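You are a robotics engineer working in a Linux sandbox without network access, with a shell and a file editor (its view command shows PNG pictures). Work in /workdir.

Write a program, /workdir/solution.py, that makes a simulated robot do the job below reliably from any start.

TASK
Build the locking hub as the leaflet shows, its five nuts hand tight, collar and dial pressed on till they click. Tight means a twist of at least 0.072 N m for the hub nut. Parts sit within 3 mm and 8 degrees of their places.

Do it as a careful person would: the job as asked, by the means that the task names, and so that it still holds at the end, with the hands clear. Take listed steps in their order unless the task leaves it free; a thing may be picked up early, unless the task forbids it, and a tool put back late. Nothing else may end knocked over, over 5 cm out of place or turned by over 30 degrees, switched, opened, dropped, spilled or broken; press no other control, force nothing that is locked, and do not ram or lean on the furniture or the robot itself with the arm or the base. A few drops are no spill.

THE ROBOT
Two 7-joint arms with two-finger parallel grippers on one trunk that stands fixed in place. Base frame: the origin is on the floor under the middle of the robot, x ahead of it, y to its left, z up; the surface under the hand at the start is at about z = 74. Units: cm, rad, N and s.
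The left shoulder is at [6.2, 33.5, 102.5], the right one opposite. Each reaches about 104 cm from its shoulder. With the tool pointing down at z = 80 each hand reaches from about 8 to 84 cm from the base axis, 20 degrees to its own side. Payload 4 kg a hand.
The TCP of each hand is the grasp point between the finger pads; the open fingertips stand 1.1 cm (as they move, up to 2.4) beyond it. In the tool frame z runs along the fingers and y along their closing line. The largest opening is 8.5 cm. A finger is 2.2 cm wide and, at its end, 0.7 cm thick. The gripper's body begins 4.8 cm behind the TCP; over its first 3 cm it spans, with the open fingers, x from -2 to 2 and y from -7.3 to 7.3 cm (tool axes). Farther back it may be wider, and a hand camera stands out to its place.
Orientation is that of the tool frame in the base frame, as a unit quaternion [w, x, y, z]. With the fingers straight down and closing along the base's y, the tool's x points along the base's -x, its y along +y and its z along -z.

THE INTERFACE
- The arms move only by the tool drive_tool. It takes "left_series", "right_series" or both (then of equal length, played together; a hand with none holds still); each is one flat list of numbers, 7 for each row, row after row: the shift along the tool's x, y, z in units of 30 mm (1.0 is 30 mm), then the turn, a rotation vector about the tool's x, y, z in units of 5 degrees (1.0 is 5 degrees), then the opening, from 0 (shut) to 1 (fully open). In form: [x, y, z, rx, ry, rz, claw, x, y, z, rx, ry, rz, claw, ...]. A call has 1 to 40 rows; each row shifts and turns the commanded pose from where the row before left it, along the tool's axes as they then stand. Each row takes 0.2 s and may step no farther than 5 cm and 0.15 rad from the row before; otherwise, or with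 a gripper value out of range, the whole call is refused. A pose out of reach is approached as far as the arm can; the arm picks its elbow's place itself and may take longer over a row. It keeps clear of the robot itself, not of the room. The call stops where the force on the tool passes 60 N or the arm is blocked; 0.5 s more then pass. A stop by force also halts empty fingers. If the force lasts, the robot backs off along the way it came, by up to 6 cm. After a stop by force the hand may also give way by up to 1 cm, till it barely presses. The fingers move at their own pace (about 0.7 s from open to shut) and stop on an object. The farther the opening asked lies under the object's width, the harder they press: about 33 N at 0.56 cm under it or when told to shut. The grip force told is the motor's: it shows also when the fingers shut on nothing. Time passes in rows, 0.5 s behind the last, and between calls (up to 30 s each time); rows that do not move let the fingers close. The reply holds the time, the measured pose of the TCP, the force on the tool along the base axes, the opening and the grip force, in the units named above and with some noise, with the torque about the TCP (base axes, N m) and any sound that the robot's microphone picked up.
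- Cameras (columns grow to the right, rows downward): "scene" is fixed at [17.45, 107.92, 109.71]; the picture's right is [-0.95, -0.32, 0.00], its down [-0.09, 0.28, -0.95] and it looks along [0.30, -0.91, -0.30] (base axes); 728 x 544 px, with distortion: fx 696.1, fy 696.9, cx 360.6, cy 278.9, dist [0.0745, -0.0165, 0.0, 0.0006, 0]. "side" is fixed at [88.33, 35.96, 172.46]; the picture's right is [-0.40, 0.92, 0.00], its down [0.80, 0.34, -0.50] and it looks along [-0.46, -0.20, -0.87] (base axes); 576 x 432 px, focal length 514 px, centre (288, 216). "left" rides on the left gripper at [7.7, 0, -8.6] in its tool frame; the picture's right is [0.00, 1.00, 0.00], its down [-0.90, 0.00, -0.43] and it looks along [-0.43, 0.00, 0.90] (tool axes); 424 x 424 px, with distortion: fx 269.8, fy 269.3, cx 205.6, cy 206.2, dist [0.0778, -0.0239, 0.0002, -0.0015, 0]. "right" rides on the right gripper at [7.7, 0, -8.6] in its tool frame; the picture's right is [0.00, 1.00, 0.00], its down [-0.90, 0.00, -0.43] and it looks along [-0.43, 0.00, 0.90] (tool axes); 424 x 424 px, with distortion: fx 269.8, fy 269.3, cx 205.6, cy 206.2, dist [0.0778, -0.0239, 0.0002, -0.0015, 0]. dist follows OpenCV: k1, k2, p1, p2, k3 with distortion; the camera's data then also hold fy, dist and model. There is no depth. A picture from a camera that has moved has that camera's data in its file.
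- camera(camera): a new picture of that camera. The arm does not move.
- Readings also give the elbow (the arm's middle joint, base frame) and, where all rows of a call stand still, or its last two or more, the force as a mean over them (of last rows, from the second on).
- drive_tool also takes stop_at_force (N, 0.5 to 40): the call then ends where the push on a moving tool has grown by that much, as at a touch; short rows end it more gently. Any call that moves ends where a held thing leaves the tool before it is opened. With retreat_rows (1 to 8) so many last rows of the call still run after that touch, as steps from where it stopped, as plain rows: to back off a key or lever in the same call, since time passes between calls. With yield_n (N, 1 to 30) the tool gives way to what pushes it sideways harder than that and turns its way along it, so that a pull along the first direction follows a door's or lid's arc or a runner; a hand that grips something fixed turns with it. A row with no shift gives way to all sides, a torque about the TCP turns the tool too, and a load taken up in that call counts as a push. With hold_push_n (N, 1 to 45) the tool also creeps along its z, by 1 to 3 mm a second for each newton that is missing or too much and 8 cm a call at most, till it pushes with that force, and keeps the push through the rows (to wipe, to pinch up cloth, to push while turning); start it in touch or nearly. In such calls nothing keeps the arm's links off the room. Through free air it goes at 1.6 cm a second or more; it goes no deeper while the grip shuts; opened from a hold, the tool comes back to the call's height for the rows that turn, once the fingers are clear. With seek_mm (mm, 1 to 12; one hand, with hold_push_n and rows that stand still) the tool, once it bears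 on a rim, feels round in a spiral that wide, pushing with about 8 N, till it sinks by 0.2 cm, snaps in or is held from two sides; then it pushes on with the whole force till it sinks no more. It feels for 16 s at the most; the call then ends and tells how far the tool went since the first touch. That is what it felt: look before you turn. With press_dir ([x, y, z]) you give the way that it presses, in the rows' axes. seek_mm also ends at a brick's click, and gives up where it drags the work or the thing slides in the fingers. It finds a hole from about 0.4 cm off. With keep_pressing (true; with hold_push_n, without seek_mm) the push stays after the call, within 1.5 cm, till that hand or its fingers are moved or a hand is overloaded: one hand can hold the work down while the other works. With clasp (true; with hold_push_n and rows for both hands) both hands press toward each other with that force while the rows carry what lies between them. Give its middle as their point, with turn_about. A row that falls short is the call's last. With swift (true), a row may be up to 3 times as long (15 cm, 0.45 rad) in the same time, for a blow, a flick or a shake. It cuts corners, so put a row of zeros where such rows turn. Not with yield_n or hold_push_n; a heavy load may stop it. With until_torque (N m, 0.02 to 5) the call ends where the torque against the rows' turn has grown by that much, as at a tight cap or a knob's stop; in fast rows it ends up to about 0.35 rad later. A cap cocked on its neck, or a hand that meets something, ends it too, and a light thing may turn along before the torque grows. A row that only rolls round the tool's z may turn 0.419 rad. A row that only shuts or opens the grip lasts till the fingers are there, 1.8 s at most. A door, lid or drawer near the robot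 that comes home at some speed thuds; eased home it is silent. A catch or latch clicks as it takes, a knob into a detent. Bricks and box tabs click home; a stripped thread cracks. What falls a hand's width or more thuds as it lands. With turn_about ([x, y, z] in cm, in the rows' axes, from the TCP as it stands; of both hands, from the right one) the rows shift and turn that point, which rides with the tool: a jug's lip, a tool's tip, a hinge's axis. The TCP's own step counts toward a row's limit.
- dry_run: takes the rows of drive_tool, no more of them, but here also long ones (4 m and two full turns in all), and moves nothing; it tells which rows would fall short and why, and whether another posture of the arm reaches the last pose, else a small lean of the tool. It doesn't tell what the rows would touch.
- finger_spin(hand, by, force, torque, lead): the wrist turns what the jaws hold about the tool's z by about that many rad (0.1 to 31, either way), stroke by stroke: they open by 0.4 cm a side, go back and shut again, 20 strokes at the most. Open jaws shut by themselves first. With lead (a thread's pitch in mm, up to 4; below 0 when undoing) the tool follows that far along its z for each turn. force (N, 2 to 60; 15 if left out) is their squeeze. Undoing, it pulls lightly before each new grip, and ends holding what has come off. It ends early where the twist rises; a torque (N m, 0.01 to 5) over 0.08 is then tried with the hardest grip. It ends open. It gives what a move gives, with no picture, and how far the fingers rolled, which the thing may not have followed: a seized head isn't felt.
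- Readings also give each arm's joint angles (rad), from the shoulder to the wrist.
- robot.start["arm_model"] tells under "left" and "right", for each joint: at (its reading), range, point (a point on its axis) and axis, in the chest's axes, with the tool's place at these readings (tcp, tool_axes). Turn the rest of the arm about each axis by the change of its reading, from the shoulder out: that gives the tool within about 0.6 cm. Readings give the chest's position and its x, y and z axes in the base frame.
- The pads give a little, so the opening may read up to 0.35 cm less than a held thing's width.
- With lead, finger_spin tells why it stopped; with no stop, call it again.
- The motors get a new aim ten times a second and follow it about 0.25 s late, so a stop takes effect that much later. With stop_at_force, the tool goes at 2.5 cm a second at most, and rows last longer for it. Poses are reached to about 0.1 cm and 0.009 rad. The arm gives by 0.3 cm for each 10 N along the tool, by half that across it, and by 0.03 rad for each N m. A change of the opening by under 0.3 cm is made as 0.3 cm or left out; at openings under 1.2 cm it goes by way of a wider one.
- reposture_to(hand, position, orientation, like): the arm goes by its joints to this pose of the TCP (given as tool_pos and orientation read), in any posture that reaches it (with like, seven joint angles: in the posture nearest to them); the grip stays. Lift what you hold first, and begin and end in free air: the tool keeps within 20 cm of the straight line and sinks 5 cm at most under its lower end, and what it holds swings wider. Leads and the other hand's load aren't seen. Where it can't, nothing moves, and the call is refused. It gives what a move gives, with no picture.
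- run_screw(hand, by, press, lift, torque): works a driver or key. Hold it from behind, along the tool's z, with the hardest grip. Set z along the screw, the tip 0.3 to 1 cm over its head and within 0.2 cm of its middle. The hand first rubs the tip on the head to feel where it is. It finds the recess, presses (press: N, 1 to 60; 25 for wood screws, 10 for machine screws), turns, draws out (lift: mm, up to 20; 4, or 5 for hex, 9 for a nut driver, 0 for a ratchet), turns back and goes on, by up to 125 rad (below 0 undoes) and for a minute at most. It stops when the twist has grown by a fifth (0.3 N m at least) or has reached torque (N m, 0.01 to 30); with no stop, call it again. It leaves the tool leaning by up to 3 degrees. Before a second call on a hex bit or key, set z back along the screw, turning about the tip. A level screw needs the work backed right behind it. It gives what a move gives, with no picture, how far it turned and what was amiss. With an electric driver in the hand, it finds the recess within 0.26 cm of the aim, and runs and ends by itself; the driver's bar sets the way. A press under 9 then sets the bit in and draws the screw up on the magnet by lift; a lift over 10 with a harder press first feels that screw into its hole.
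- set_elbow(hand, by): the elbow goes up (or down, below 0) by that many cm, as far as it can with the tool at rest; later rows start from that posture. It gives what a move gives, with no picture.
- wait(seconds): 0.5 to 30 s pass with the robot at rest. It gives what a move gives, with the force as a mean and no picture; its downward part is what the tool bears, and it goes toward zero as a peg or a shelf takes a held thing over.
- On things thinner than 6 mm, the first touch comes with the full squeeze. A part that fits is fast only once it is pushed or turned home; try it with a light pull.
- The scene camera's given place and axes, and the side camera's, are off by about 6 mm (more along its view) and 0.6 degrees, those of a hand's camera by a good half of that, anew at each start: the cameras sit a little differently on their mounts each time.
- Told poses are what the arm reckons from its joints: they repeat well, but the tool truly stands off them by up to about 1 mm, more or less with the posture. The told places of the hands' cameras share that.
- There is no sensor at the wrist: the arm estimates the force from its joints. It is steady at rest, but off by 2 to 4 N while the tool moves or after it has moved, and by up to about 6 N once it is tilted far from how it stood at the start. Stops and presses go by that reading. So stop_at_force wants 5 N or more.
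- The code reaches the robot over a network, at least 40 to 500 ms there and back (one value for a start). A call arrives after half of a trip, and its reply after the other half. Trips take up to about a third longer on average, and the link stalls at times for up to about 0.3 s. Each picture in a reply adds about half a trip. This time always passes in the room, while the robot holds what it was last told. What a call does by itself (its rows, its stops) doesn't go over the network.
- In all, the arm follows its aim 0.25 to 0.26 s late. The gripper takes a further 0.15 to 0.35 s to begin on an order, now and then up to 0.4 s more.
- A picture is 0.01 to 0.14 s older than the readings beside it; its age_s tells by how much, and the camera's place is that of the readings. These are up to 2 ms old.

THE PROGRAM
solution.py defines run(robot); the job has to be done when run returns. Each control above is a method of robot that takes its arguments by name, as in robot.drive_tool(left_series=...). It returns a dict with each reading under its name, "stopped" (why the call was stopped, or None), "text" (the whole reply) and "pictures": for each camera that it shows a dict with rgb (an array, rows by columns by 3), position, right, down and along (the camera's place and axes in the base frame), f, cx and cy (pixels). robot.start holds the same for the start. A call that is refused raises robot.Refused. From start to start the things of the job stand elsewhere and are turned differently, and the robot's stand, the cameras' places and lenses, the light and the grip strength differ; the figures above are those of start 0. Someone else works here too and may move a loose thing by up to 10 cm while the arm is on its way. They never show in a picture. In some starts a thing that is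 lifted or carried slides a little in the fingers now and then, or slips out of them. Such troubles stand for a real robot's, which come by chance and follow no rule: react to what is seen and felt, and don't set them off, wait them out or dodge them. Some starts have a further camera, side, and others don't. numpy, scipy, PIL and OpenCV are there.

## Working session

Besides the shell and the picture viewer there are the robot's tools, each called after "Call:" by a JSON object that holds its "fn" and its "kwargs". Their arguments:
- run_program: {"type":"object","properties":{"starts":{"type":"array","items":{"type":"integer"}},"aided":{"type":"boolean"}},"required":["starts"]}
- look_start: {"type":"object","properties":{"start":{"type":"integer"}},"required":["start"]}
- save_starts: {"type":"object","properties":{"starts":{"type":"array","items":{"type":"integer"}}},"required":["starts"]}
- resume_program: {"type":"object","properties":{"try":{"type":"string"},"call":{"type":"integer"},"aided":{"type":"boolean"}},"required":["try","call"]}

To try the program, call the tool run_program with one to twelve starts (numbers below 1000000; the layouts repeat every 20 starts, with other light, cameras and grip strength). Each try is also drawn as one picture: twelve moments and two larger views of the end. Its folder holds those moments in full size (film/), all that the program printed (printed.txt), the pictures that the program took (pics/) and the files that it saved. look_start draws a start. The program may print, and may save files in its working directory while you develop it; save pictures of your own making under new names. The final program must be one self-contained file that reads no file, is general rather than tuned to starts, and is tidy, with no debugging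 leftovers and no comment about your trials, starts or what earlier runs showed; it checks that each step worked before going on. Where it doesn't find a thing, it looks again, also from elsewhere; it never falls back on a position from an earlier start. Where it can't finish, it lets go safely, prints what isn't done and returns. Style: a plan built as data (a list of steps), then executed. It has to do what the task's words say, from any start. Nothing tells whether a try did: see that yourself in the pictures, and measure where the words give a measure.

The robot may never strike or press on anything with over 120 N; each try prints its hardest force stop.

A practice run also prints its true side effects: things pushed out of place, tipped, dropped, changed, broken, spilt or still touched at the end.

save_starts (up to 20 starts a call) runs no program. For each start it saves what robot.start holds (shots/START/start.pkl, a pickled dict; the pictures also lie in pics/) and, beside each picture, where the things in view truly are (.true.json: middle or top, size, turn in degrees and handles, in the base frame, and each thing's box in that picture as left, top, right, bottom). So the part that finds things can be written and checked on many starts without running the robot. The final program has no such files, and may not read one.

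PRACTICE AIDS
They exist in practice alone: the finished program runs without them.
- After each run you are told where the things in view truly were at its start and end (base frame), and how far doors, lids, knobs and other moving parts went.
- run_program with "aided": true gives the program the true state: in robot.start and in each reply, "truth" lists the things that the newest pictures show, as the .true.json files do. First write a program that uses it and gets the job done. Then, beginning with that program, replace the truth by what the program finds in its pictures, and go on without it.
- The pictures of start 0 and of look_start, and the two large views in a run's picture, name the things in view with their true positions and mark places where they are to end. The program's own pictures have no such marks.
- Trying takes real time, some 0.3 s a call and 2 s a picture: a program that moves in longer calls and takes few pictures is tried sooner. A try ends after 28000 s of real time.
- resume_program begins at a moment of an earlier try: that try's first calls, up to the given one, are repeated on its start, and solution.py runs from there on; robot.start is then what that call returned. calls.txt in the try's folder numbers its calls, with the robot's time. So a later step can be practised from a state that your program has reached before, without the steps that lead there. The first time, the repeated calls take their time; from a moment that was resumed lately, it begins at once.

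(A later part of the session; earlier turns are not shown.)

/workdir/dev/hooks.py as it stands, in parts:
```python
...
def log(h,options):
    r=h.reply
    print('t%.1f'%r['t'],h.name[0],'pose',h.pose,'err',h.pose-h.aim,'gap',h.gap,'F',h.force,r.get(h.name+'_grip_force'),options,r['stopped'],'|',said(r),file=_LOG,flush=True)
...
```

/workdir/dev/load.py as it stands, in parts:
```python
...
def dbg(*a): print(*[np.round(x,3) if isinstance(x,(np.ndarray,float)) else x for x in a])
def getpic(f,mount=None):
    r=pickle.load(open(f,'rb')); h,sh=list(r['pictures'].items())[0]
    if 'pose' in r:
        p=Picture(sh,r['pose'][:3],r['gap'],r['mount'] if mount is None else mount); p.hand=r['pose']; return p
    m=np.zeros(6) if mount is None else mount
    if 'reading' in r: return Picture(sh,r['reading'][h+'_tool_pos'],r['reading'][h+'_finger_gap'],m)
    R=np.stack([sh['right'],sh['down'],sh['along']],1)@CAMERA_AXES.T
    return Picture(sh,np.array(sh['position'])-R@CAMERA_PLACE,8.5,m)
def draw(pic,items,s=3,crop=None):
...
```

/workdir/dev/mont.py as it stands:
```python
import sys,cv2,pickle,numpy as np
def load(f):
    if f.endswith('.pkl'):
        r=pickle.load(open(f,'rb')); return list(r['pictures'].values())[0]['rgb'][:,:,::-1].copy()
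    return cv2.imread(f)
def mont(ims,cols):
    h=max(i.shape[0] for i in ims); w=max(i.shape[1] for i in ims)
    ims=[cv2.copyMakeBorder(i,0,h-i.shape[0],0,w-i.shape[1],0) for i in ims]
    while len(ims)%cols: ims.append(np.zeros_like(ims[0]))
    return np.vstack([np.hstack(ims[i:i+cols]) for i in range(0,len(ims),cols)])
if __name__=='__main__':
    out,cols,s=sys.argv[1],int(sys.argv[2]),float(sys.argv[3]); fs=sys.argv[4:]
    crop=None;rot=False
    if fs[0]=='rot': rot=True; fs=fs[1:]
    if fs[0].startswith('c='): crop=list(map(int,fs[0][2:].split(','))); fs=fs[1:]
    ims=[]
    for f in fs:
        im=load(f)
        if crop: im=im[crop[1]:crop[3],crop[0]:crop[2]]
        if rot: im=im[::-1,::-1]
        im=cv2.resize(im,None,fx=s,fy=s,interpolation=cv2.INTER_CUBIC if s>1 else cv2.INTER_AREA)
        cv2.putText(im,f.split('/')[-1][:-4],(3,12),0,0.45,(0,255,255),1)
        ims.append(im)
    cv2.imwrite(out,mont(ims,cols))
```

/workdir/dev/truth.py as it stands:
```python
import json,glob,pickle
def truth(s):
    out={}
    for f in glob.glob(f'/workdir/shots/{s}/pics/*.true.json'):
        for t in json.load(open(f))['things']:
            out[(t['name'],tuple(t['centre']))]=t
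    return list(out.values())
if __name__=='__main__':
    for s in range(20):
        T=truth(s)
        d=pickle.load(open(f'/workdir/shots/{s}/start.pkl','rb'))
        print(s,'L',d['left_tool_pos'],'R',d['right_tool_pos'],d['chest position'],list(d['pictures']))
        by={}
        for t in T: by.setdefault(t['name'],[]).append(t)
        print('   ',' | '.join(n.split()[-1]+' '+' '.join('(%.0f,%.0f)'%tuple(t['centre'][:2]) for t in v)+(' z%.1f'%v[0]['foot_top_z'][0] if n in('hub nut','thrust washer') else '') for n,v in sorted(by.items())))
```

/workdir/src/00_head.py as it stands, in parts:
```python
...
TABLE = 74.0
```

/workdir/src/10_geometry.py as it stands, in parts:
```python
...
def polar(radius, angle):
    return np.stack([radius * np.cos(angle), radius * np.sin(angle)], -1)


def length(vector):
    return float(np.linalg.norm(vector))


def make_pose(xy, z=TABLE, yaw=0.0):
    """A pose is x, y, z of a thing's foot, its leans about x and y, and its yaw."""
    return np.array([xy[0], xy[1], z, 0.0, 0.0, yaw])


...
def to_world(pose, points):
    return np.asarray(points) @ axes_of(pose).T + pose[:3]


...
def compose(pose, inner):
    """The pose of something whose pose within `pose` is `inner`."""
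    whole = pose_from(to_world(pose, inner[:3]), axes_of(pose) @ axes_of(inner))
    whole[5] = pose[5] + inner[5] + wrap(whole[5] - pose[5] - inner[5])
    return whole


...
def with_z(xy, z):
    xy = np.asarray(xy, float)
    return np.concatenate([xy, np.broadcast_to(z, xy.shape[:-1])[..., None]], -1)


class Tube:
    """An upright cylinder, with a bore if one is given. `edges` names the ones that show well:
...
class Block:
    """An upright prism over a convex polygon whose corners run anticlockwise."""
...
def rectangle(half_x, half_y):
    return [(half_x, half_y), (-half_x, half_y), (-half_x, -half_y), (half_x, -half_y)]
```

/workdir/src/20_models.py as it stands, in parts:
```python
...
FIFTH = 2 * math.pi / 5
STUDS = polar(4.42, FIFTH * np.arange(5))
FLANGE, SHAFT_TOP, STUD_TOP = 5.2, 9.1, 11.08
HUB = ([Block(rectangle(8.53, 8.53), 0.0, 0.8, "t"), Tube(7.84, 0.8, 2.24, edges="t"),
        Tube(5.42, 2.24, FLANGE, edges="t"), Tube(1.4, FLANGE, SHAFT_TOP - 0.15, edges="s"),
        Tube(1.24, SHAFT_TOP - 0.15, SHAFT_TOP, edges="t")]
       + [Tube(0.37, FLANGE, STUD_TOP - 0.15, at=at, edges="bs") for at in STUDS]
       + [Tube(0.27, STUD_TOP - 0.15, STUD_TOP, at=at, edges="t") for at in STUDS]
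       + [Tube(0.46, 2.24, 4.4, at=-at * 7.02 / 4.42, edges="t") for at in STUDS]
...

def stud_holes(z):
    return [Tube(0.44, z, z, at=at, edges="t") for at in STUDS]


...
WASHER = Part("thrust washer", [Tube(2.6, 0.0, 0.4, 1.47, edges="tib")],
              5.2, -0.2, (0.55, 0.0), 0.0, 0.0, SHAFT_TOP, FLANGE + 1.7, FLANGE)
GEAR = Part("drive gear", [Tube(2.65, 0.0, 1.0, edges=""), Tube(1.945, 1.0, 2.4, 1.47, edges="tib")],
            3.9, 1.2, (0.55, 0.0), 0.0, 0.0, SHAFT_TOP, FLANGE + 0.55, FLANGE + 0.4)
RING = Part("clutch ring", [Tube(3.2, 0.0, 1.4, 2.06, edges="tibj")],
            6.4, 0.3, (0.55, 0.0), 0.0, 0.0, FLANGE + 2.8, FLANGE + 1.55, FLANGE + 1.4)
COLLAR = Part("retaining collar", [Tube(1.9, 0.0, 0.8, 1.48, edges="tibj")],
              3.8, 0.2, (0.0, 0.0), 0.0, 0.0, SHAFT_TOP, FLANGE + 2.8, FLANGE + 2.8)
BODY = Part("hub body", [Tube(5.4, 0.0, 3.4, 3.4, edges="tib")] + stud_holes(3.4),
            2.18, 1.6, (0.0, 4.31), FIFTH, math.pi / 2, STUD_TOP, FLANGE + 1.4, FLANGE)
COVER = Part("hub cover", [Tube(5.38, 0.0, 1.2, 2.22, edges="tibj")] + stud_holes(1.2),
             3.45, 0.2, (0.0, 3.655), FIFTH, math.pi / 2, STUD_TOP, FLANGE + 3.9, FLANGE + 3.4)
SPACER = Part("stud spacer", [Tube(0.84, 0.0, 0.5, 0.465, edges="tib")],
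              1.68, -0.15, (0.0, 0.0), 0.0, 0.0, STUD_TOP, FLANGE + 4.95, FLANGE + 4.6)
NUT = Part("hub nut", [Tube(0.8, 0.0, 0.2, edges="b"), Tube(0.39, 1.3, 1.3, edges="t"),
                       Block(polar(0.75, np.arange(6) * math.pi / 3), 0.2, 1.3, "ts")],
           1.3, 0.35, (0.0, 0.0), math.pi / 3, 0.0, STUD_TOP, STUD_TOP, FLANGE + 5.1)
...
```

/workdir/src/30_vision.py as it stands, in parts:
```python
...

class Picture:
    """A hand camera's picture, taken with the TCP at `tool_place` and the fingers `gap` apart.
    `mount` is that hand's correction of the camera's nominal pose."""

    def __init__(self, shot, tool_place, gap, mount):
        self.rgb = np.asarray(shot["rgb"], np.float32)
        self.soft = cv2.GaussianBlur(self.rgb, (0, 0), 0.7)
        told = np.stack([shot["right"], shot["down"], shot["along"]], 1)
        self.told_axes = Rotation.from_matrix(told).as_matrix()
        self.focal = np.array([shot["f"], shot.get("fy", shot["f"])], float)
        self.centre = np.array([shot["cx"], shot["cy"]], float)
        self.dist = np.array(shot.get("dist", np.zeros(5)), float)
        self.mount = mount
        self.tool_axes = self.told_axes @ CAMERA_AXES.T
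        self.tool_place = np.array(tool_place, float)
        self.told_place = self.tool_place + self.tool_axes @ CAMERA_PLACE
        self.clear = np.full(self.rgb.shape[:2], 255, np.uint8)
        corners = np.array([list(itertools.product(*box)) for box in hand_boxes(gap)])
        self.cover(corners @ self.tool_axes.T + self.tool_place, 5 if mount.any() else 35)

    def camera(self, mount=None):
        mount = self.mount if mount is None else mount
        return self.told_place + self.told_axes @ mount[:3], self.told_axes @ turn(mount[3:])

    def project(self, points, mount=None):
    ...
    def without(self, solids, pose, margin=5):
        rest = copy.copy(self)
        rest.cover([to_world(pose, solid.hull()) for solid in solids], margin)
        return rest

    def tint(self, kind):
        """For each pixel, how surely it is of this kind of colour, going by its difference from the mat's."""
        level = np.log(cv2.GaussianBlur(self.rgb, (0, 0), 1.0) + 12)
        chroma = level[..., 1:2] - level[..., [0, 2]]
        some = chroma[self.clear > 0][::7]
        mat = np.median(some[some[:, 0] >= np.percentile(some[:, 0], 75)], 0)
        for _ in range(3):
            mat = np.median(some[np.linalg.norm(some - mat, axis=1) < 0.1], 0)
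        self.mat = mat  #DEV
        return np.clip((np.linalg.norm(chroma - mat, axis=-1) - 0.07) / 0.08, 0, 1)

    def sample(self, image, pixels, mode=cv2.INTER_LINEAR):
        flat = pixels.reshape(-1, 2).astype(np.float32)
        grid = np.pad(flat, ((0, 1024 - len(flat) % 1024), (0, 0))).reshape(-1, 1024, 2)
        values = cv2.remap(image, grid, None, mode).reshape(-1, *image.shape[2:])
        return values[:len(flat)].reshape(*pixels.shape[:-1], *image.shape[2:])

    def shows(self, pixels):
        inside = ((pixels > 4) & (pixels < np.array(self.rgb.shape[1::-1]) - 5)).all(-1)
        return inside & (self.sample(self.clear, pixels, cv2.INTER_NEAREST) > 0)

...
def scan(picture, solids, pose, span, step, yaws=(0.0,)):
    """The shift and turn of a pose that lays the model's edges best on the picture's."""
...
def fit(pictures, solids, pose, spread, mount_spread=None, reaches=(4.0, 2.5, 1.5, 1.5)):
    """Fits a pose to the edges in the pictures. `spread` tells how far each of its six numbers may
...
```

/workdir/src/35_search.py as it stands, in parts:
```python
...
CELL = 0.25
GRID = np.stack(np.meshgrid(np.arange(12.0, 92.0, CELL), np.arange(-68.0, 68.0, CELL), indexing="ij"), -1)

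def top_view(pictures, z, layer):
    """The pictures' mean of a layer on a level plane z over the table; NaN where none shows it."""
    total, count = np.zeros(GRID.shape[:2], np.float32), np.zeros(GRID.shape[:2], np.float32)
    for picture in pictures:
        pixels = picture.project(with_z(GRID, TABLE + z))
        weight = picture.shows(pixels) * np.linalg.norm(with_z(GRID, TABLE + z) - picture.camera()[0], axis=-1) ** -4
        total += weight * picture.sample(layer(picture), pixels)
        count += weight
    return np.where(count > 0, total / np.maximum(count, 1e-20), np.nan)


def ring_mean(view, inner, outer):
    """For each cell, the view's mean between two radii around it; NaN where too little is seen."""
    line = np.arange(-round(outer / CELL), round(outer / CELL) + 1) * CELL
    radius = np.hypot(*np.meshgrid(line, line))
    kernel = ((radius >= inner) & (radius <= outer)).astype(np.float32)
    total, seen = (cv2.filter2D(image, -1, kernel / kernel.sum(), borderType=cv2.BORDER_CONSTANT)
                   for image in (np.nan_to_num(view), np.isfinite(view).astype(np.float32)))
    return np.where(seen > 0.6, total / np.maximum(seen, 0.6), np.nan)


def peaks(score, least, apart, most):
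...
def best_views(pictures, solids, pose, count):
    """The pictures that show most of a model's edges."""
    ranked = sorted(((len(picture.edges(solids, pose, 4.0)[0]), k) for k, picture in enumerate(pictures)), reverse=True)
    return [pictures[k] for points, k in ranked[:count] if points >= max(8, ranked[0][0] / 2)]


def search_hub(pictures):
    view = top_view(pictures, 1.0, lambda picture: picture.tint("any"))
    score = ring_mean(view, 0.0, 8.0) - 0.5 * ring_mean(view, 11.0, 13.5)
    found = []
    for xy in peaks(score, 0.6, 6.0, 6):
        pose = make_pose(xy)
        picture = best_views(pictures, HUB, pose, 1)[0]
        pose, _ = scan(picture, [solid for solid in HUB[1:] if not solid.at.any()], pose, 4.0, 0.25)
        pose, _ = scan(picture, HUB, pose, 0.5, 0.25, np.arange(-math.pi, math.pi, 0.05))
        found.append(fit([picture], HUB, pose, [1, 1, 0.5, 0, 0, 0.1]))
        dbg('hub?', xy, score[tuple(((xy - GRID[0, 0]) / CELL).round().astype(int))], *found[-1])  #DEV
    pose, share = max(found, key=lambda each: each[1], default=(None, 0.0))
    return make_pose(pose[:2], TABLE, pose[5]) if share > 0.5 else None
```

```bash
cd /workdir; tail -2 runs/013_start60/motion.txt | cut -c1-900; grep -l "out of reach" runs/01[23]_*/motion.txt; cat > dev/data.py <<'E'
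from load import *
from truth import truth
def survey_set(d):
    cal=pickle.load(open(d+'/cal.pkl','rb')); pics=[]
    for k in range(18):
        f=f'{d}/p{k:03d}.pkl'; h=pickle.load(open(f,'rb'))['hand']; p=getpic(f,cal[h][0]); p.name=h; pics.append(p)
    return pics,cal
DIRS=sorted(glob.glob('/workdir/runs/01[23]_start*'))
PARTS={p.name:p for p in (WASHER,GEAR,RING,COLLAR,BODY,COVER,SPACER,NUT)}
def true_things(s): 
    out=[]
    for t in truth(s%20):
        if t['name'] in PARTS and not any(n==t['name'] and length(p[:2]-t['centre'][:2])<.5 for n,p in out): out.append((t['name'],make_pose(t['centre'][:2],t['foot_top_z'][0],np.radians(t['yaw']+{'hub nut':30,'hub body':18,'hub cover':18}.get(t['name'],0)))))
    return out
E
cat > dev/t5.py <<'E'
from data import *
S={}
for d in DIRS:
    s=int(d[-2:]); pics,cal=survey_set(d)
    print(s,cal['left'][1][[0,1,5]],(cal['left'][1]-cal['right'][1])[[0,1,5]],[l.split()[-1][:4] for l in open(d+'/motion.txt') if l.startswith('# hub ')],end=' | ' if s%2 else '\n')
    for p in pics[:7]:
        p.tint('any'); lv=np.log(cv2.GaussianBlur(p.rgb,(0,0),1.0)+12); ch=lv[...,1:2]-lv[...,[0,2]]-p.mat
        matl=np.median(lv[...,1][(np.linalg.norm(ch,axis=-1)<.06)&(p.clear>0)])
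        im=np.dstack([ch,lv[...,1]-matl])
        def add(n,pts):
            px=p.project(pts); ok=p.shows(px)
            if ok.all(): S.setdefault(n,[]).append(np.median(p.sample(im,px),0))
        for n,q in true_things(s):
            r,z={'thrust washer':(2.05,.4),'drive gear':(1.7,2.4),'clutch ring':(2.6,1.4),'retaining collar':(1.7,.8),'hub body':(3.85,3.4),'hub cover':(2.6,1.2),'stud spacer':(.65,.5),'hub nut':(.4,1.3)}[n]
            add(n,to_world(q,with_z(polar(r,np.arange(16)*.39),z)))
            if n=='thrust washer': add('wood',to_world(q,with_z(np.array([[-4.4,-3],[-8,-3],[0,-4],[2,-3.5]]),-1.4)))
        add('plate',to_world(cal['left'][1],with_z(polar(6.8,np.arange(16)*.39),2.2)))
        add('flange',to_world(cal['left'][1],with_z(polar(3,np.arange(16)*.39),5.2)))
        red=(ch[...,0]<-.9)&(p.clear>0)
        if red.sum()>100: S.setdefault('red',[]).append(np.median(im[red],0))
for n,v in S.items(): print(n,len(v),*[np.percentile(np.array(v)[:,k],[0,5,50,95,100]).round(2) for k in range(3)])
E
cd dev; python t5.py
```

```text
{'stopped': None, 'text': 'right hand would fall short: row 14, 15, 16, 17 (row 14: joint 4 at its end (1 is at the shoulder); short by 0.7 cm and 0.035 rad; no clear posture reaches the last pose from here; it does with the tool turned by [-0.454, 0.244, 0.0] rad about the base axes)', 'right hand would fall short': 'row 14, 15, 16, 17 (row 14: joint 4 at its end (1 is at the shoulder); short by 0.7 cm and 0.035 rad; no clear posture reaches the last pose from here; it does with the tool turned by [-0.454, 0.244, 0.0] rad about the base axes)'}
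{'stopped': None, 'text': 'every row is in reach', 'every row is in reach': ''}
runs/012_start41/motion.txt
41 [47.488 11.014  0.001] [-0.011 -0.017  0.006] ['0.73', '0.71'] | 42 [42.486 11.038 -0.007] [-0.019  0.035 -0.007] ['0.81', '0.80']
43 [47.535 -4.002 -0.   ] [-0.041  0.     0.005] ['0.81', '0.83'] | 44 [57.563 10.933  0.   ] [ 0.061 -0.079 -0.   ] ['0.86', '0.77']
45 [47.492  6.031  0.001] [-0.    -0.008  0.001] ['0.86', '0.81'] | 46 [47.458  1.027  0.003] [-0.039  0.078  0.011] ['0.88', '0.80']
47 [52.476  0.997  0.003] [ 0.069 -0.007  0.003] ['0.87', '0.87'] | 48 [47.534 11.079  0.005] [0.077 0.017 0.004] ['0.85', '0.78']
49 [42.518  0.98  -0.   ] [ 0.027  0.009 -0.002] ['0.85', '0.87'] | 50 [42.52  11.025 -0.006] [-0.08   0.051 -0.011] ['0.79', '0.74']
51 [42.574  1.024 -0.002] [ 0.072 -0.02  -0.001] ['0.83', '0.81'] | 52 [52.475  1.009  0.004] [-0.044 -0.003  0.002] ['0.86', '0.86']
53 [52.392  6.121  0.003] [-0.073  0.155 -0.003] ['0.85', '0.82'] | 54 [47.512 11.    -0.001] [ 0.057 -0.006  0.   ] ['0.86', '0.84']
55 [47.485  6.033 -0.004] [ 0.017  0.011 -0.007] ['0.82', '0.76'] | 56 [52.523 10.993 -0.002] [-0.116 -0.021  0.016] ['0.75', '0.79']
57 [47.469  6.011  0.006] [ 0.015 -0.035 -0.001] ['0.77', '0.76'] | 58 [52.54  11.002 -0.001] [ 0.063  0.025 -0.002] ['0.84', '0.76']
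59 [42.398  0.959 -0.005] [-0.077 -0.092 -0.005] ['0.72', '0.85'] | 60 [47.49  10.982 -0.001] [ 0.041 -0.078 -0.001] ['0.84', '0.76']
stud spacer 340 [-0.48 -0.46 -0.44 -0.3  -0.26] [-0.06  0.17  0.35  0.39  0.4 ] [-0.26 -0.17 -0.04  0.61  0.81]
hub nut 233 [-0.28 -0.23 -0.21 -0.18 -0.14] [-0.17 -0.15 -0.13 -0.11  0.1 ] [-0.36 -0.23 -0.04  0.38  0.55]
red 93 [-1.33 -1.29 -1.01 -0.93 -0.93] [-0.12 -0.11 -0.09 -0.01  0.  ] [-1.04 -1.   -0.76 -0.42 -0.15]
thrust washer 44 [-0.73 -0.73 -0.71 -0.66 -0.4 ] [0.16 0.33 0.36 0.4  0.41] [-0.42 -0.41 -0.17  0.34  0.56]
wood 46 [-0.5  -0.5  -0.48 -0.44 -0.42] [0.06 0.1  0.22 0.26 0.27] [-0.1  -0.09  0.08  0.23  0.25]
drive gear 41 [-0.26 -0.26 -0.25 -0.22 -0.21] [-0.17 -0.15 -0.12 -0.1  -0.09] [0.01 0.04 0.3  0.71 0.74]
clutch ring 37 [-0.42 -0.42 -0.4  -0.25 -0.23] [-0.01  0.26  0.4   0.42  0.43] [-0.23 -0.03  0.29  0.66  0.66]
hub cover 39 [-0.27 -0.26 -0.25 -0.24 -0.24] [-0.16 -0.15 -0.13 -0.11 -0.11] [-1.22 -0.85 -0.76 -0.38 -0.3 ]
retaining collar 40 [-0.21 -0.21 -0.18 -0.15 -0.14] [-0.16 -0.15 -0.13 -0.11 -0.1 ] [-0.72 -0.55 -0.38 -0.1  -0.01]
hub body 46 [-0.26 -0.25 -0.24 -0.23 -0.22] [-0.16 -0.16 -0.15 -0.13 -0.09] [0.15 0.28 0.42 0.78 0.8 ]
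flange 55 [-0.28 -0.27 -0.26 -0.23 -0.2 ] [-0.16 -0.14 -0.11 -0.1  -0.09] [0.05 0.1  0.37 0.88 0.97]
plate 46 [-0.27 -0.27 -0.27 -0.26 -0.25] [-0.14 -0.14 -0.14 -0.13 -0.13] [-0.42 -0.41 -0.33 -0.23 -0.19]
```

```bash
cd /workdir; grep "out of reach" runs/012_start41/motion.txt | cut -c1-420; python - <<'E'
p='/workdir/src/30_vision.py'; s=open(p).read()
a=s.index('    def tint('); b=s.index('    def sample(')
s=s[:a]+'''    def tint(self, *kinds):
        """1 where a pixel's colour is of one of these kinds, else 0."""
        if not self.labels:
            level = np.log(cv2.GaussianBlur(self.rgb, (0, 0), 1.0) + 12)
            chroma = level[..., 1:2] - level[..., [0, 2]]
            some = chroma[self.past_hand > 0][::7]
            mat = np.median(some[some[:, 0] >= np.percentile(some[:, 0], 80)], 0)
            for _ in range(3):
                mat = np.median(some[np.linalg.norm(some - mat, axis=1) < 0.1], 0)
            nearest = np.argmin([np.linalg.norm(chroma - mat - colour, axis=-1) for colour in COLOURS.values()], 0)
            self.labels.update({kind: nearest == k for k, kind in enumerate(COLOURS)})
        return np.any([self.labels[kind] for kind in kinds], 0).astype(np.float32)

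'''+s[b:]
s=s.replace('''5 if mount.any() else 35)
''','''5 if mount.any() else 35)
        self.past_hand, self.labels = self.clear, {}
''')
s=s.replace('''class Picture:''','''# log(green / red) and log(green / blue), less the mat's
COLOURS = {"mat": (0.0, 0.0), "grey": (-0.21, -0.12), "brass": (-0.40, 0.38), "wood": (-0.48, 0.2),
           "copper": (-0.71, 0.36), "red": (-1.0, -0.08)}
NOT_MAT = tuple(COLOURS)[1:]


class Picture:''')
open(p,'w').write(s)

p='/workdir/src/20_models.py'; s=open(p).read()
a=s.index('def stud_holes')
s=s[:a]+'''RACK_TOP = 3.0
SPACER_POSTS, WASHER_POST = [(-5.0, -3.2), (0.0, -3.2), (5.0, -3.2), (-6.2, 3.0), (-1.8, 3.0)], (4.4, 2.8)
RACK = ([Block(rectangle(8.6, 6.0), 0.0, 1.6, "tb"), Tube(2.0, 1.6, RACK_TOP, at=WASHER_POST, edges=""),
         Tube(1.25, RACK_TOP, 3.55, at=WASHER_POST, edges="t")]
        + [Tube(0.65, 1.6, RACK_TOP, at=at, edges="") for at in SPACER_POSTS]
        + [Tube(0.32, RACK_TOP, 3.6, at=at, edges="t") for at in SPACER_POSTS])


def leaflet_stand(half_width):
    """Steps that enclose the board, which leans back from its bottom edge on the y axis."""
    return [Block(np.array([(22.0, 1), (x, 1), (x, -1), (22.0, -1)]) * [1, half_width], 0.0, 1.9 * (x + 1.5), "")
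            for x in np.arange(0.0, 16.0, 1.5)]


def stud_holes(z):
    return [Tube(0.44, z, z, at=at, edges="t") for at in STUDS]


@dataclass(frozen=True, eq=False)
class Part:
    name: str
    solids: list
    colours: tuple
    face: tuple             # inner radius, outer radius and height of the ring that it shows from above
    period: float           # the turn after which it looks the same; 0 if it is round
    width: float            # between the pads
    grip: tuple             # x and y of its axis and its yaw in the hand's frame; fingertips' height over its foot
    heights: tuple          # of its foot over the table: where it meets its mate, is let go, and is seated

    @property
    def height(self):
        return max(solid.z1 for solid in self.solids)


WASHER = Part("thrust washer", [Tube(2.6, 0.0, 0.4, 1.47, edges="tib")],
              ("copper",), (1.5, 2.6, 0.4), 0.0, 5.2, (0.55, 0.0, 0.0, -0.2), (SHAFT_TOP, FLANGE + 1.7, FLANGE))
GEAR = Part("drive gear", [Tube(2.65, 0.0, 1.0, edges=""), Tube(1.945, 1.0, 2.4, 1.47, edges="tib")],
            ("grey",), (1.5, 2.7, 1.2), 0.0, 3.9, (0.55, 0.0, 0.0, 1.2), (SHAFT_TOP, FLANGE + 0.55, FLANGE + 0.4))
RING = Part("clutch ring", [Tube(3.2, 0.0, 1.4, 2.06, edges="tibj")],
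            ("brass", "wood"), (2.1, 3.2, 1.4), 0.0, 6.4, (0.55, 0.0, 0.0, 0.3), (FLANGE + 2.8, FLANGE + 1.55, FLANGE + 1.4))
COLLAR = Part("retaining collar", [Tube(1.9, 0.0, 0.8, 1.48, edges="tibj")],
              ("grey",), (1.5, 1.9, 0.6), 0.0, 3.8, (0.0, 0.0, 0.0, 0.2), (SHAFT_TOP, FLANGE + 3.05, FLANGE + 2.8))
BODY = Part("hub body", [Tube(5.4, 0.0, 3.4, 3.4, edges="tib")] + stud_holes(3.4),
            ("grey",), (3.4, 5.4, 3.4), FIFTH, 2.18, (0.0, 4.31, math.pi / 2, 1.6), (STUD_TOP, FLANGE + 1.4, FLANGE))
COVER = Part("hub cover", [Tube(5.38, 0.0, 1.2, 2.22, edges="tibj")] + stud_holes(1.2),
             ("grey",), (2.2, 5.4, 1.2), FIFTH, 3.45, (0.0, 3.655, math.pi / 2, 0.2), (STUD_TOP, FLANGE + 3.85, FLANGE + 3.4))
SPACER = Part("stud spacer", [Tube(0.84, 0.0, 0.5, 0.465, edges="tib")],
              ("brass", "wood"), (0.0, 0.85, 0.4), 0.0, 1.68, (0.0, 0.0, 0.0, -0.15), (STUD_TOP, FLANGE + 4.95, FLANGE + 4.6))
NUT = Part("hub nut", [Tube(0.8, 0.0, 0.2, edges="b"), Tube(0.39, 1.3, 1.3, edges="t"),
                       Block(polar(0.75, np.arange(6) * math.pi / 3), 0.2, 1.3, "ts")],
           ("grey",), (0.0, 0.75, 0.8), math.pi / 3, 1.3, (0.0, 0.0, 0.0, 0.35), (STUD_TOP, STUD_TOP, FLANGE + 5.1))
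DIAL = Part("dial", [Tube(2.57, 0.6, 1.0, edges="t"), Block(rectangle(2.06, 0.45), 1.0, 3.05, "ts")],
            ("red",), (0.0, 2.55, 1.0), math.pi, 0.9, (0.0, 0.0, 0.0, 1.15), (FLANGE + 4.6, FLANGE + 4.1, FLANGE + 4.0))


@dataclass(eq=False)
class Thing:
    solids: list
    pose: np.ndarray
    part: Part = None


'''
open(p,'w').write(s)

p='/workdir/src/35_search.py'; s=open(p).read()
a=s.index('def top_view'); b=s.index('def ring_mean')
s=s[:a]+'''def masked(pictures, things):
    for thing in things:
        pictures = [picture.without(thing.solids, thing.pose) for picture in pictures]
    return pictures


def top_view(pictures, z, colours):
    """The share of the pictures that show these colours on a level plane z over the table, nearer
    ones counting more; NaN where none shows the plane."""
    plane = with_z(GRID, TABLE + z).astype(np.float32)
    total, count = np.zeros((2, *GRID.shape[:2]), np.float32)
    for picture in pictures:
        pixels = picture.project(plane)
        weight = picture.shows(pixels) * (np.square(plane - picture.camera()[0]).sum(-1) / 1e3) ** -2
        total += weight * picture.sample(picture.tint(*colours), pixels)
        count += weight
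    return np.where(count > 0, total / np.maximum(count, 1e-9), np.nan)


def patches(mask):
    """The connected patches of a top view, as arrays of points, the largest first."""
    count, labels = cv2.connectedComponents(mask.astype(np.uint8))
    return sorted((GRID[labels == k].astype(np.float32) for k in range(1, count)), key=len, reverse=True)


'''+s[b:]
s=s.replace('lambda picture: picture.tint("any")','NOT_MAT')
s+='''def search_leaflet(pictures, hub):
    """The stand's bottom edge is the longest side of the largest patch behind the hub that faces the robot."""
    behind = (GRID[..., 0] > hub[0] + 5) & (np.abs(GRID[..., 1] - hub[1]) < 42)
    covered = behind & (top_view(pictures, 0.0, ("grey",)) > 0.7)
    covered = cv2.morphologyEx(covered.astype(np.uint8), cv2.MORPH_OPEN, np.ones((13, 13), np.uint8))
    for patch in patches(covered)[:1]:
        corners = cv2.approxPolyDP(cv2.convexHull(patch), 0.8, True)[:, 0]
        sides = [(b[1] - a[1], a, b) for b, a in zip(corners, np.roll(corners, -1, 0))]
        _, a, b = max(sides, key=lambda side: side[0] - 0.5 * (side[1][0] + side[2][0]))
        if length(b - a) > 20:
            pose = make_pose((a + b) / 2, TABLE, math.atan2(a[0] - b[0], b[1] - a[1]))
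            return Thing(leaflet_stand(length(b - a) / 2 + 1.0), pose)
    return None


def search_rack(pictures):
    for patch in patches(top_view(pictures, 1.6, ("wood", "brass", "copper")) > 0.5):
        middle, sides, angle = cv2.minAreaRect(patch)
        if 15 < max(sides) < 22 and 10 < min(sides) < 16:
            pose = make_pose(middle, TABLE, math.radians(angle) + (sides[0] < sides[1]) * math.pi / 2)
            views = best_views(pictures, RACK, pose, 3)
            tries = [scan(views[0], RACK, pose + [0, 0, 0, 0, 0, half], 0.8, 0.16, np.arange(-0.06, 0.07, 0.03))[0]
                     for half in (0.0, math.pi)]
            pose, share = max((fit(views, RACK, pose, [1, 1, 0, 0, 0, 0.1]) for pose in tries), key=lambda each: each[1])
            dbg('rack', pose, share)  #DEV
            if share > 0.4:
                return Thing(RACK, pose)
    return None


def locate(part, pictures, pose, span):
    """The pose of an upright part within `span` of a guess, and the share of its edges that bear it out."""
    views = best_views(pictures, part.solids, pose, 2)
    if not views:
        return pose, 0.0
    pose, _ = scan(views[0], part.solids, pose, span, 0.08, np.arange(0.0, max(part.period, 0.01), 0.08))
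    return fit(views, part.solids, pose, [0.5, 0.5, 0.08, 0, 0, 0.2 * bool(part.period)], reaches=(2.5, 1.5, 1.5))


def search_part(part, pictures, most):
    """Up to `most` parts of one kind that stand on the table."""
    inner, outer, z = part.face
    view = top_view(pictures, z, part.colours)
    score = ring_mean(view, inner, outer) - ring_mean(view, outer + 0.4, outer + 1.0, 0.3)
    if inner:
        score -= 0.5 * np.nan_to_num(ring_mean(view, 0.0, inner - 0.5))
    found = []
    for xy in peaks(score, 0.3, outer + 0.8, most + 3):
        pose, share = locate(part, pictures, make_pose(xy), 0.56)
        dbg(part.name, xy, score[tuple(((xy - GRID[0, 0]) / CELL).round().astype(int))], pose, share)  #DEV
        if share > 0.45:
            found.append((share, Thing(part.solids, pose, part)))
    return [thing for _, thing in sorted(found, key=lambda each: -each[0])[:most]]


'''
s=s.replace('def ring_mean(view, inner, outer):','def ring_mean(view, inner, outer, least=0.6):').replace('seen > 0.6, total / np.maximum(seen, 0.6)','seen > least, total / np.maximum(seen, least)')
open(p,'w').write(s)
E
cat > dev/t6.py <<'E'
import load
from data import *
import time,sys
LOG=[]
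load.dbg=lambda *a:LOG.append(a)
ims=[];ST={}
use=eval(sys.argv[1])
for d in DIRS:
    s=int(d[-2:]); pics,cal=survey_set(d); pics=[pics[k] for k in use]; t=time.time(); LOG.clear()
    hub=Thing(HUB,cal['left'][1]); P=masked(pics,[hub])
    leaf=search_leaflet(P,hub.pose); P=masked(P,[leaf]); rack=search_rack(P)
    T=true_things(s); w=[q for n,q in T if n=='thrust washer'][0]
    out=[s,'leaf',leaf.pose[[0,1,5]].round(2),leaf.solids[0].corners[0,1].round(1),'rack',(to_world(rack.pose,[*WASHER_POST,3])-w[:3])[:2].round(2),round(LOG[-1][-1],2)]
    things=[hub,leaf,rack]+[Thing(WASHER.solids,compose(rack.pose,make_pose(WASHER_POST,3.0)))]+[Thing(SPACER.solids,compose(rack.pose,make_pose(a,3.0))) for a in SPACER_POSTS]; P=masked(P,things[2:])
    for part,n in ((BODY,1),(COVER,1),(RING,1),(DIAL,1),(GEAR,1),(COLLAR,1),(NUT,5)):
        LOG.clear(); F=search_part(part,P,n); P=masked(P,F); things+=F
        tt=[q for m,q in T if m==part.name]
        for _,xy,sc,pose,sh in LOG:
            e=min([length(pose[:2]-q[:2]) for q in tt],default=0)
            ST.setdefault((part.name,e<.6),[]).append((sc,sh,e))
        if len(F)<n or any(tt and min(length(f.pose[:2]-q[:2]) for q in tt)>.4 for f in F): out+=['BAD',part.name,len(F),[(a[1],a[2].round(2),round(a[4],2)) for a in LOG]]
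    print(*out,round(time.time()-t,1))
    v=top_view(P,0.5,NOT_MAT); ims.append((np.nan_to_num(v,nan=.4)*255).astype(np.uint8))
for k,v in sorted(ST.items()): print(k,len(v),'score',np.percentile(np.array(v)[:,0],[0,50,100]).round(2),'share',np.percentile(np.array(v)[:,1],[0,50,100]).round(2),'err',np.max(np.array(v)[:,2]).round(2))
cv2.imwrite('a.png',cv2.resize(mont(ims,4),None,fx=.7,fy=.7,interpolation=cv2.INTER_AREA))
E
cd dev; python t6.py "range(6)"
```

```text
t17.2 l pose [ 55.95    8.55  103.99   -0.004   0.002   0.05 ] err [-0.05   4.55  -0.01  -0.004  0.002  0.05 ] gap 8.52 F [ 1.4  1.6 -1.5] 0.2 {} None | left hand out of reach, approached as far as the arm can: row 8 (row 8: joint 1 at its end (1 is at the shoulder); short by 0.9 cm and 0.017 rad)['left hand out of reach, approached as far as the arm can']
41 leaf [67.    8.38 -0.1 ] 21.7 rack [0.02 0.22] 0.47 1.9Traceback (most recent call last):
  File "/workdir/dev/t6.py", line 13, in <module>
    out=[s,'leaf',leaf.pose[[0,1,5]].round(2),leaf.solids[0].corners[0,1].round(1),'rack',(to_world(rack.pose,[*WASHER_POST,3])-w[:3])[:2].round(2),round(LOG[-1][-1],2)]
                                                                                                    ^^^^^^^^^
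AttributeError: 'NoneType' object has no attribute 'pose'
```

```bash
cd /workdir/dev; cat > t7.py <<'E'
from data import *
ims=[]
for d in DIRS[:3]:
    s=int(d[-2:]); pics,cal=survey_set(d); pics=pics[:6]
    w=[q for n,q in true_things(s) if n=='thrust washer'][0]; pose=compose(w,make_pose(-np.array(WASHER_POST),-3.0))
    r=search_rack(pics)
    v=best_views(pics,RACK,pose,3); print(pose,len(v),[fit([p],RACK,pose,[1,1,0,0,0,.1]) for p in v])
    ims+=[draw(p,[(RACK,pose)],3.1,520) for p in v[:2]]
cv2.imwrite('a.png',mont(ims,3))
a=pickle.load(open('/workdir/shots/1/start.pkl','rb'))
print([(j['range']) for j in a['arm_model']['left']['joints']] if 'joints' in a['arm_model']['left'] else a['arm_model']['left'])
for s in range(20):
    a=pickle.load(open(f'/workdir/shots/{s}/start.pkl','rb')); print(s,a['left_joint angles'][:4],a['right_joint angles'][:4],end='\n' if s%2 else ' | ')
E
python t7.py
```

```text
rack [ 55.35  -12.189  74.      0.      0.      4.639] 0.471
[ 55.314 -12.415  74.      0.      0.     -1.641] 3 [(array([ 55.402, -12.196,  74.   ,   0.   ,   0.   ,  -1.652]), 0.7340425252914429), (array([ 55.237, -12.614,  74.   ,   0.   ,   0.   ,  -1.643]), 0.81640625), (array([ 55.505, -12.365,  74.   ,   0.   ,   0.   ,  -1.65 ]), 0.691139280796051)]
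rack [ 52.79  -10.965  74.      0.      0.      4.436] 0.283
[ 52.834 -10.825  74.      0.      0.     -1.833] 3 [(array([ 52.761, -10.877,  74.   ,   0.   ,   0.   ,  -1.846]), 0.8092643022537231), (array([ 52.855, -10.587,  74.   ,   0.   ,   0.   ,  -1.838]), 0.8825757503509521), (array([ 53.012, -10.503,  74.   ,   0.   ,   0.   ,  -1.838]), 0.9028367400169373)]
rack [ 53.67  -28.265  74.      0.      0.      4.455] 0.856
[ 53.548 -28.153  74.      0.      0.     -1.815] 2 [(array([ 53.707, -28.338,  74.   ,   0.   ,   0.   ,  -1.828]), 0.9001765847206116), (array([ 53.685, -28.133,  74.   ,   0.   ,   0.   ,  -1.831]), 0.8571428656578064)]
{'at': [0.09355, 0.3262, -0.57229, 1.28561, 0.17645, 1.57603, 2.50088], 'range': [[-3.05433, 3.05433], [-2.19911, 2.19911], [-3.05433, 3.05433], [0.03491, 2.53073], [-3.05433, 3.05433], [-2.04204, 2.04204], [-3.05433, 3.05433]], 'point': [[6.0, 33.0, -12.84], [6.05, 33.54, 0.0], [12.82, 33.54, 19.93], [19.16, 32.41, 39.97], [35.5, 19.45, 40.24], [43.99, 13.11, 40.33], [44.03, 13.1, 23.58]], 'axis': [[0.0, 0.0, -1.0], [0.0935, 0.9956, 0.0], [0.3191, -0.03, 0.9472], [0.5893, 0.789, -0.1736], [0.802, -0.5973, 0.008], [0.5973, 0.802, 0.0019], [0.0034, -0.0002, -1.0]], 'slides': [False, False, False, False, False, False, False], 'tcp': [44.08, 13.09, 9.38], 'tool_axes': [[-1.0, -0.0005, -0.0034], [-0.0005, 1.0, -0.0002], [0.0034, -0.0002, -1.0]]}
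0 [0.286, 0.382, -0.4, 1.304] [-0.716, 0.319, -1.335, 1.574] | 1 [0.094, 0.326, -0.572, 1.286] [-0.084, 0.281, -0.696, 1.342]
2 [0.213, 0.354, -0.443, 1.36] [2.128, -0.639, 1.433, 1.627] | 3 [0.342, 0.396, -0.349, 1.286] [-0.541, 0.504, -1.159, 1.442]
4 [0.197, 0.372, -0.482, 1.384] [-0.792, 0.463, -1.367, 1.405] | 5 [-0.269, 0.562, -0.986, 1.347] [-0.447, 0.471, -0.99, 1.487]
6 [0.051, 0.293, -0.569, 1.286] [0.496, 0.424, 0.909, 1.532] | 7 [0.154, 0.351, -0.538, 1.253] [-0.649, 0.456, -1.223, 1.395]
8 [0.127, 0.358, -0.522, 1.482] [-0.571, 0.368, -1.271, 1.55] | 9 [0.386, 0.628, -0.311, 0.808] [-0.75, 0.532, -1.415, 1.436]
10 [-0.176, 0.497, -0.77, 1.374] [-0.084, 0.29, -0.716, 1.323] | 11 [0.288, 0.379, -0.398, 1.274] [0.698, 0.457, 1.187, 1.417]
12 [0.159, 0.342, -0.518, 1.246] [-0.66, 0.333, -1.316, 1.543] | 13 [0.312, 0.363, -0.353, 1.223] [-0.829, 0.597, -1.515, 1.543]
14 [0.314, 0.401, -0.367, 1.389] [-0.721, 0.56, -1.358, 1.548] | 15 [-0.218, 0.304, -0.88, 1.349] [-0.482, 0.305, -1.115, 1.501]
16 [-0.159, 0.223, -0.668, 1.47] [0.019, 0.29, -0.583, 1.391] | 17 [-0.051, 0.365, -0.764, 1.405] [-0.834, 0.541, -1.478, 1.492]
18 [-0.37, 0.524, -1.042, 1.365] [-0.227, 0.511, -0.85, 1.374] | 19 [0.714, 0.363, -0.12, 1.44] [0.51, 0.421, 0.942, 1.515]
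```

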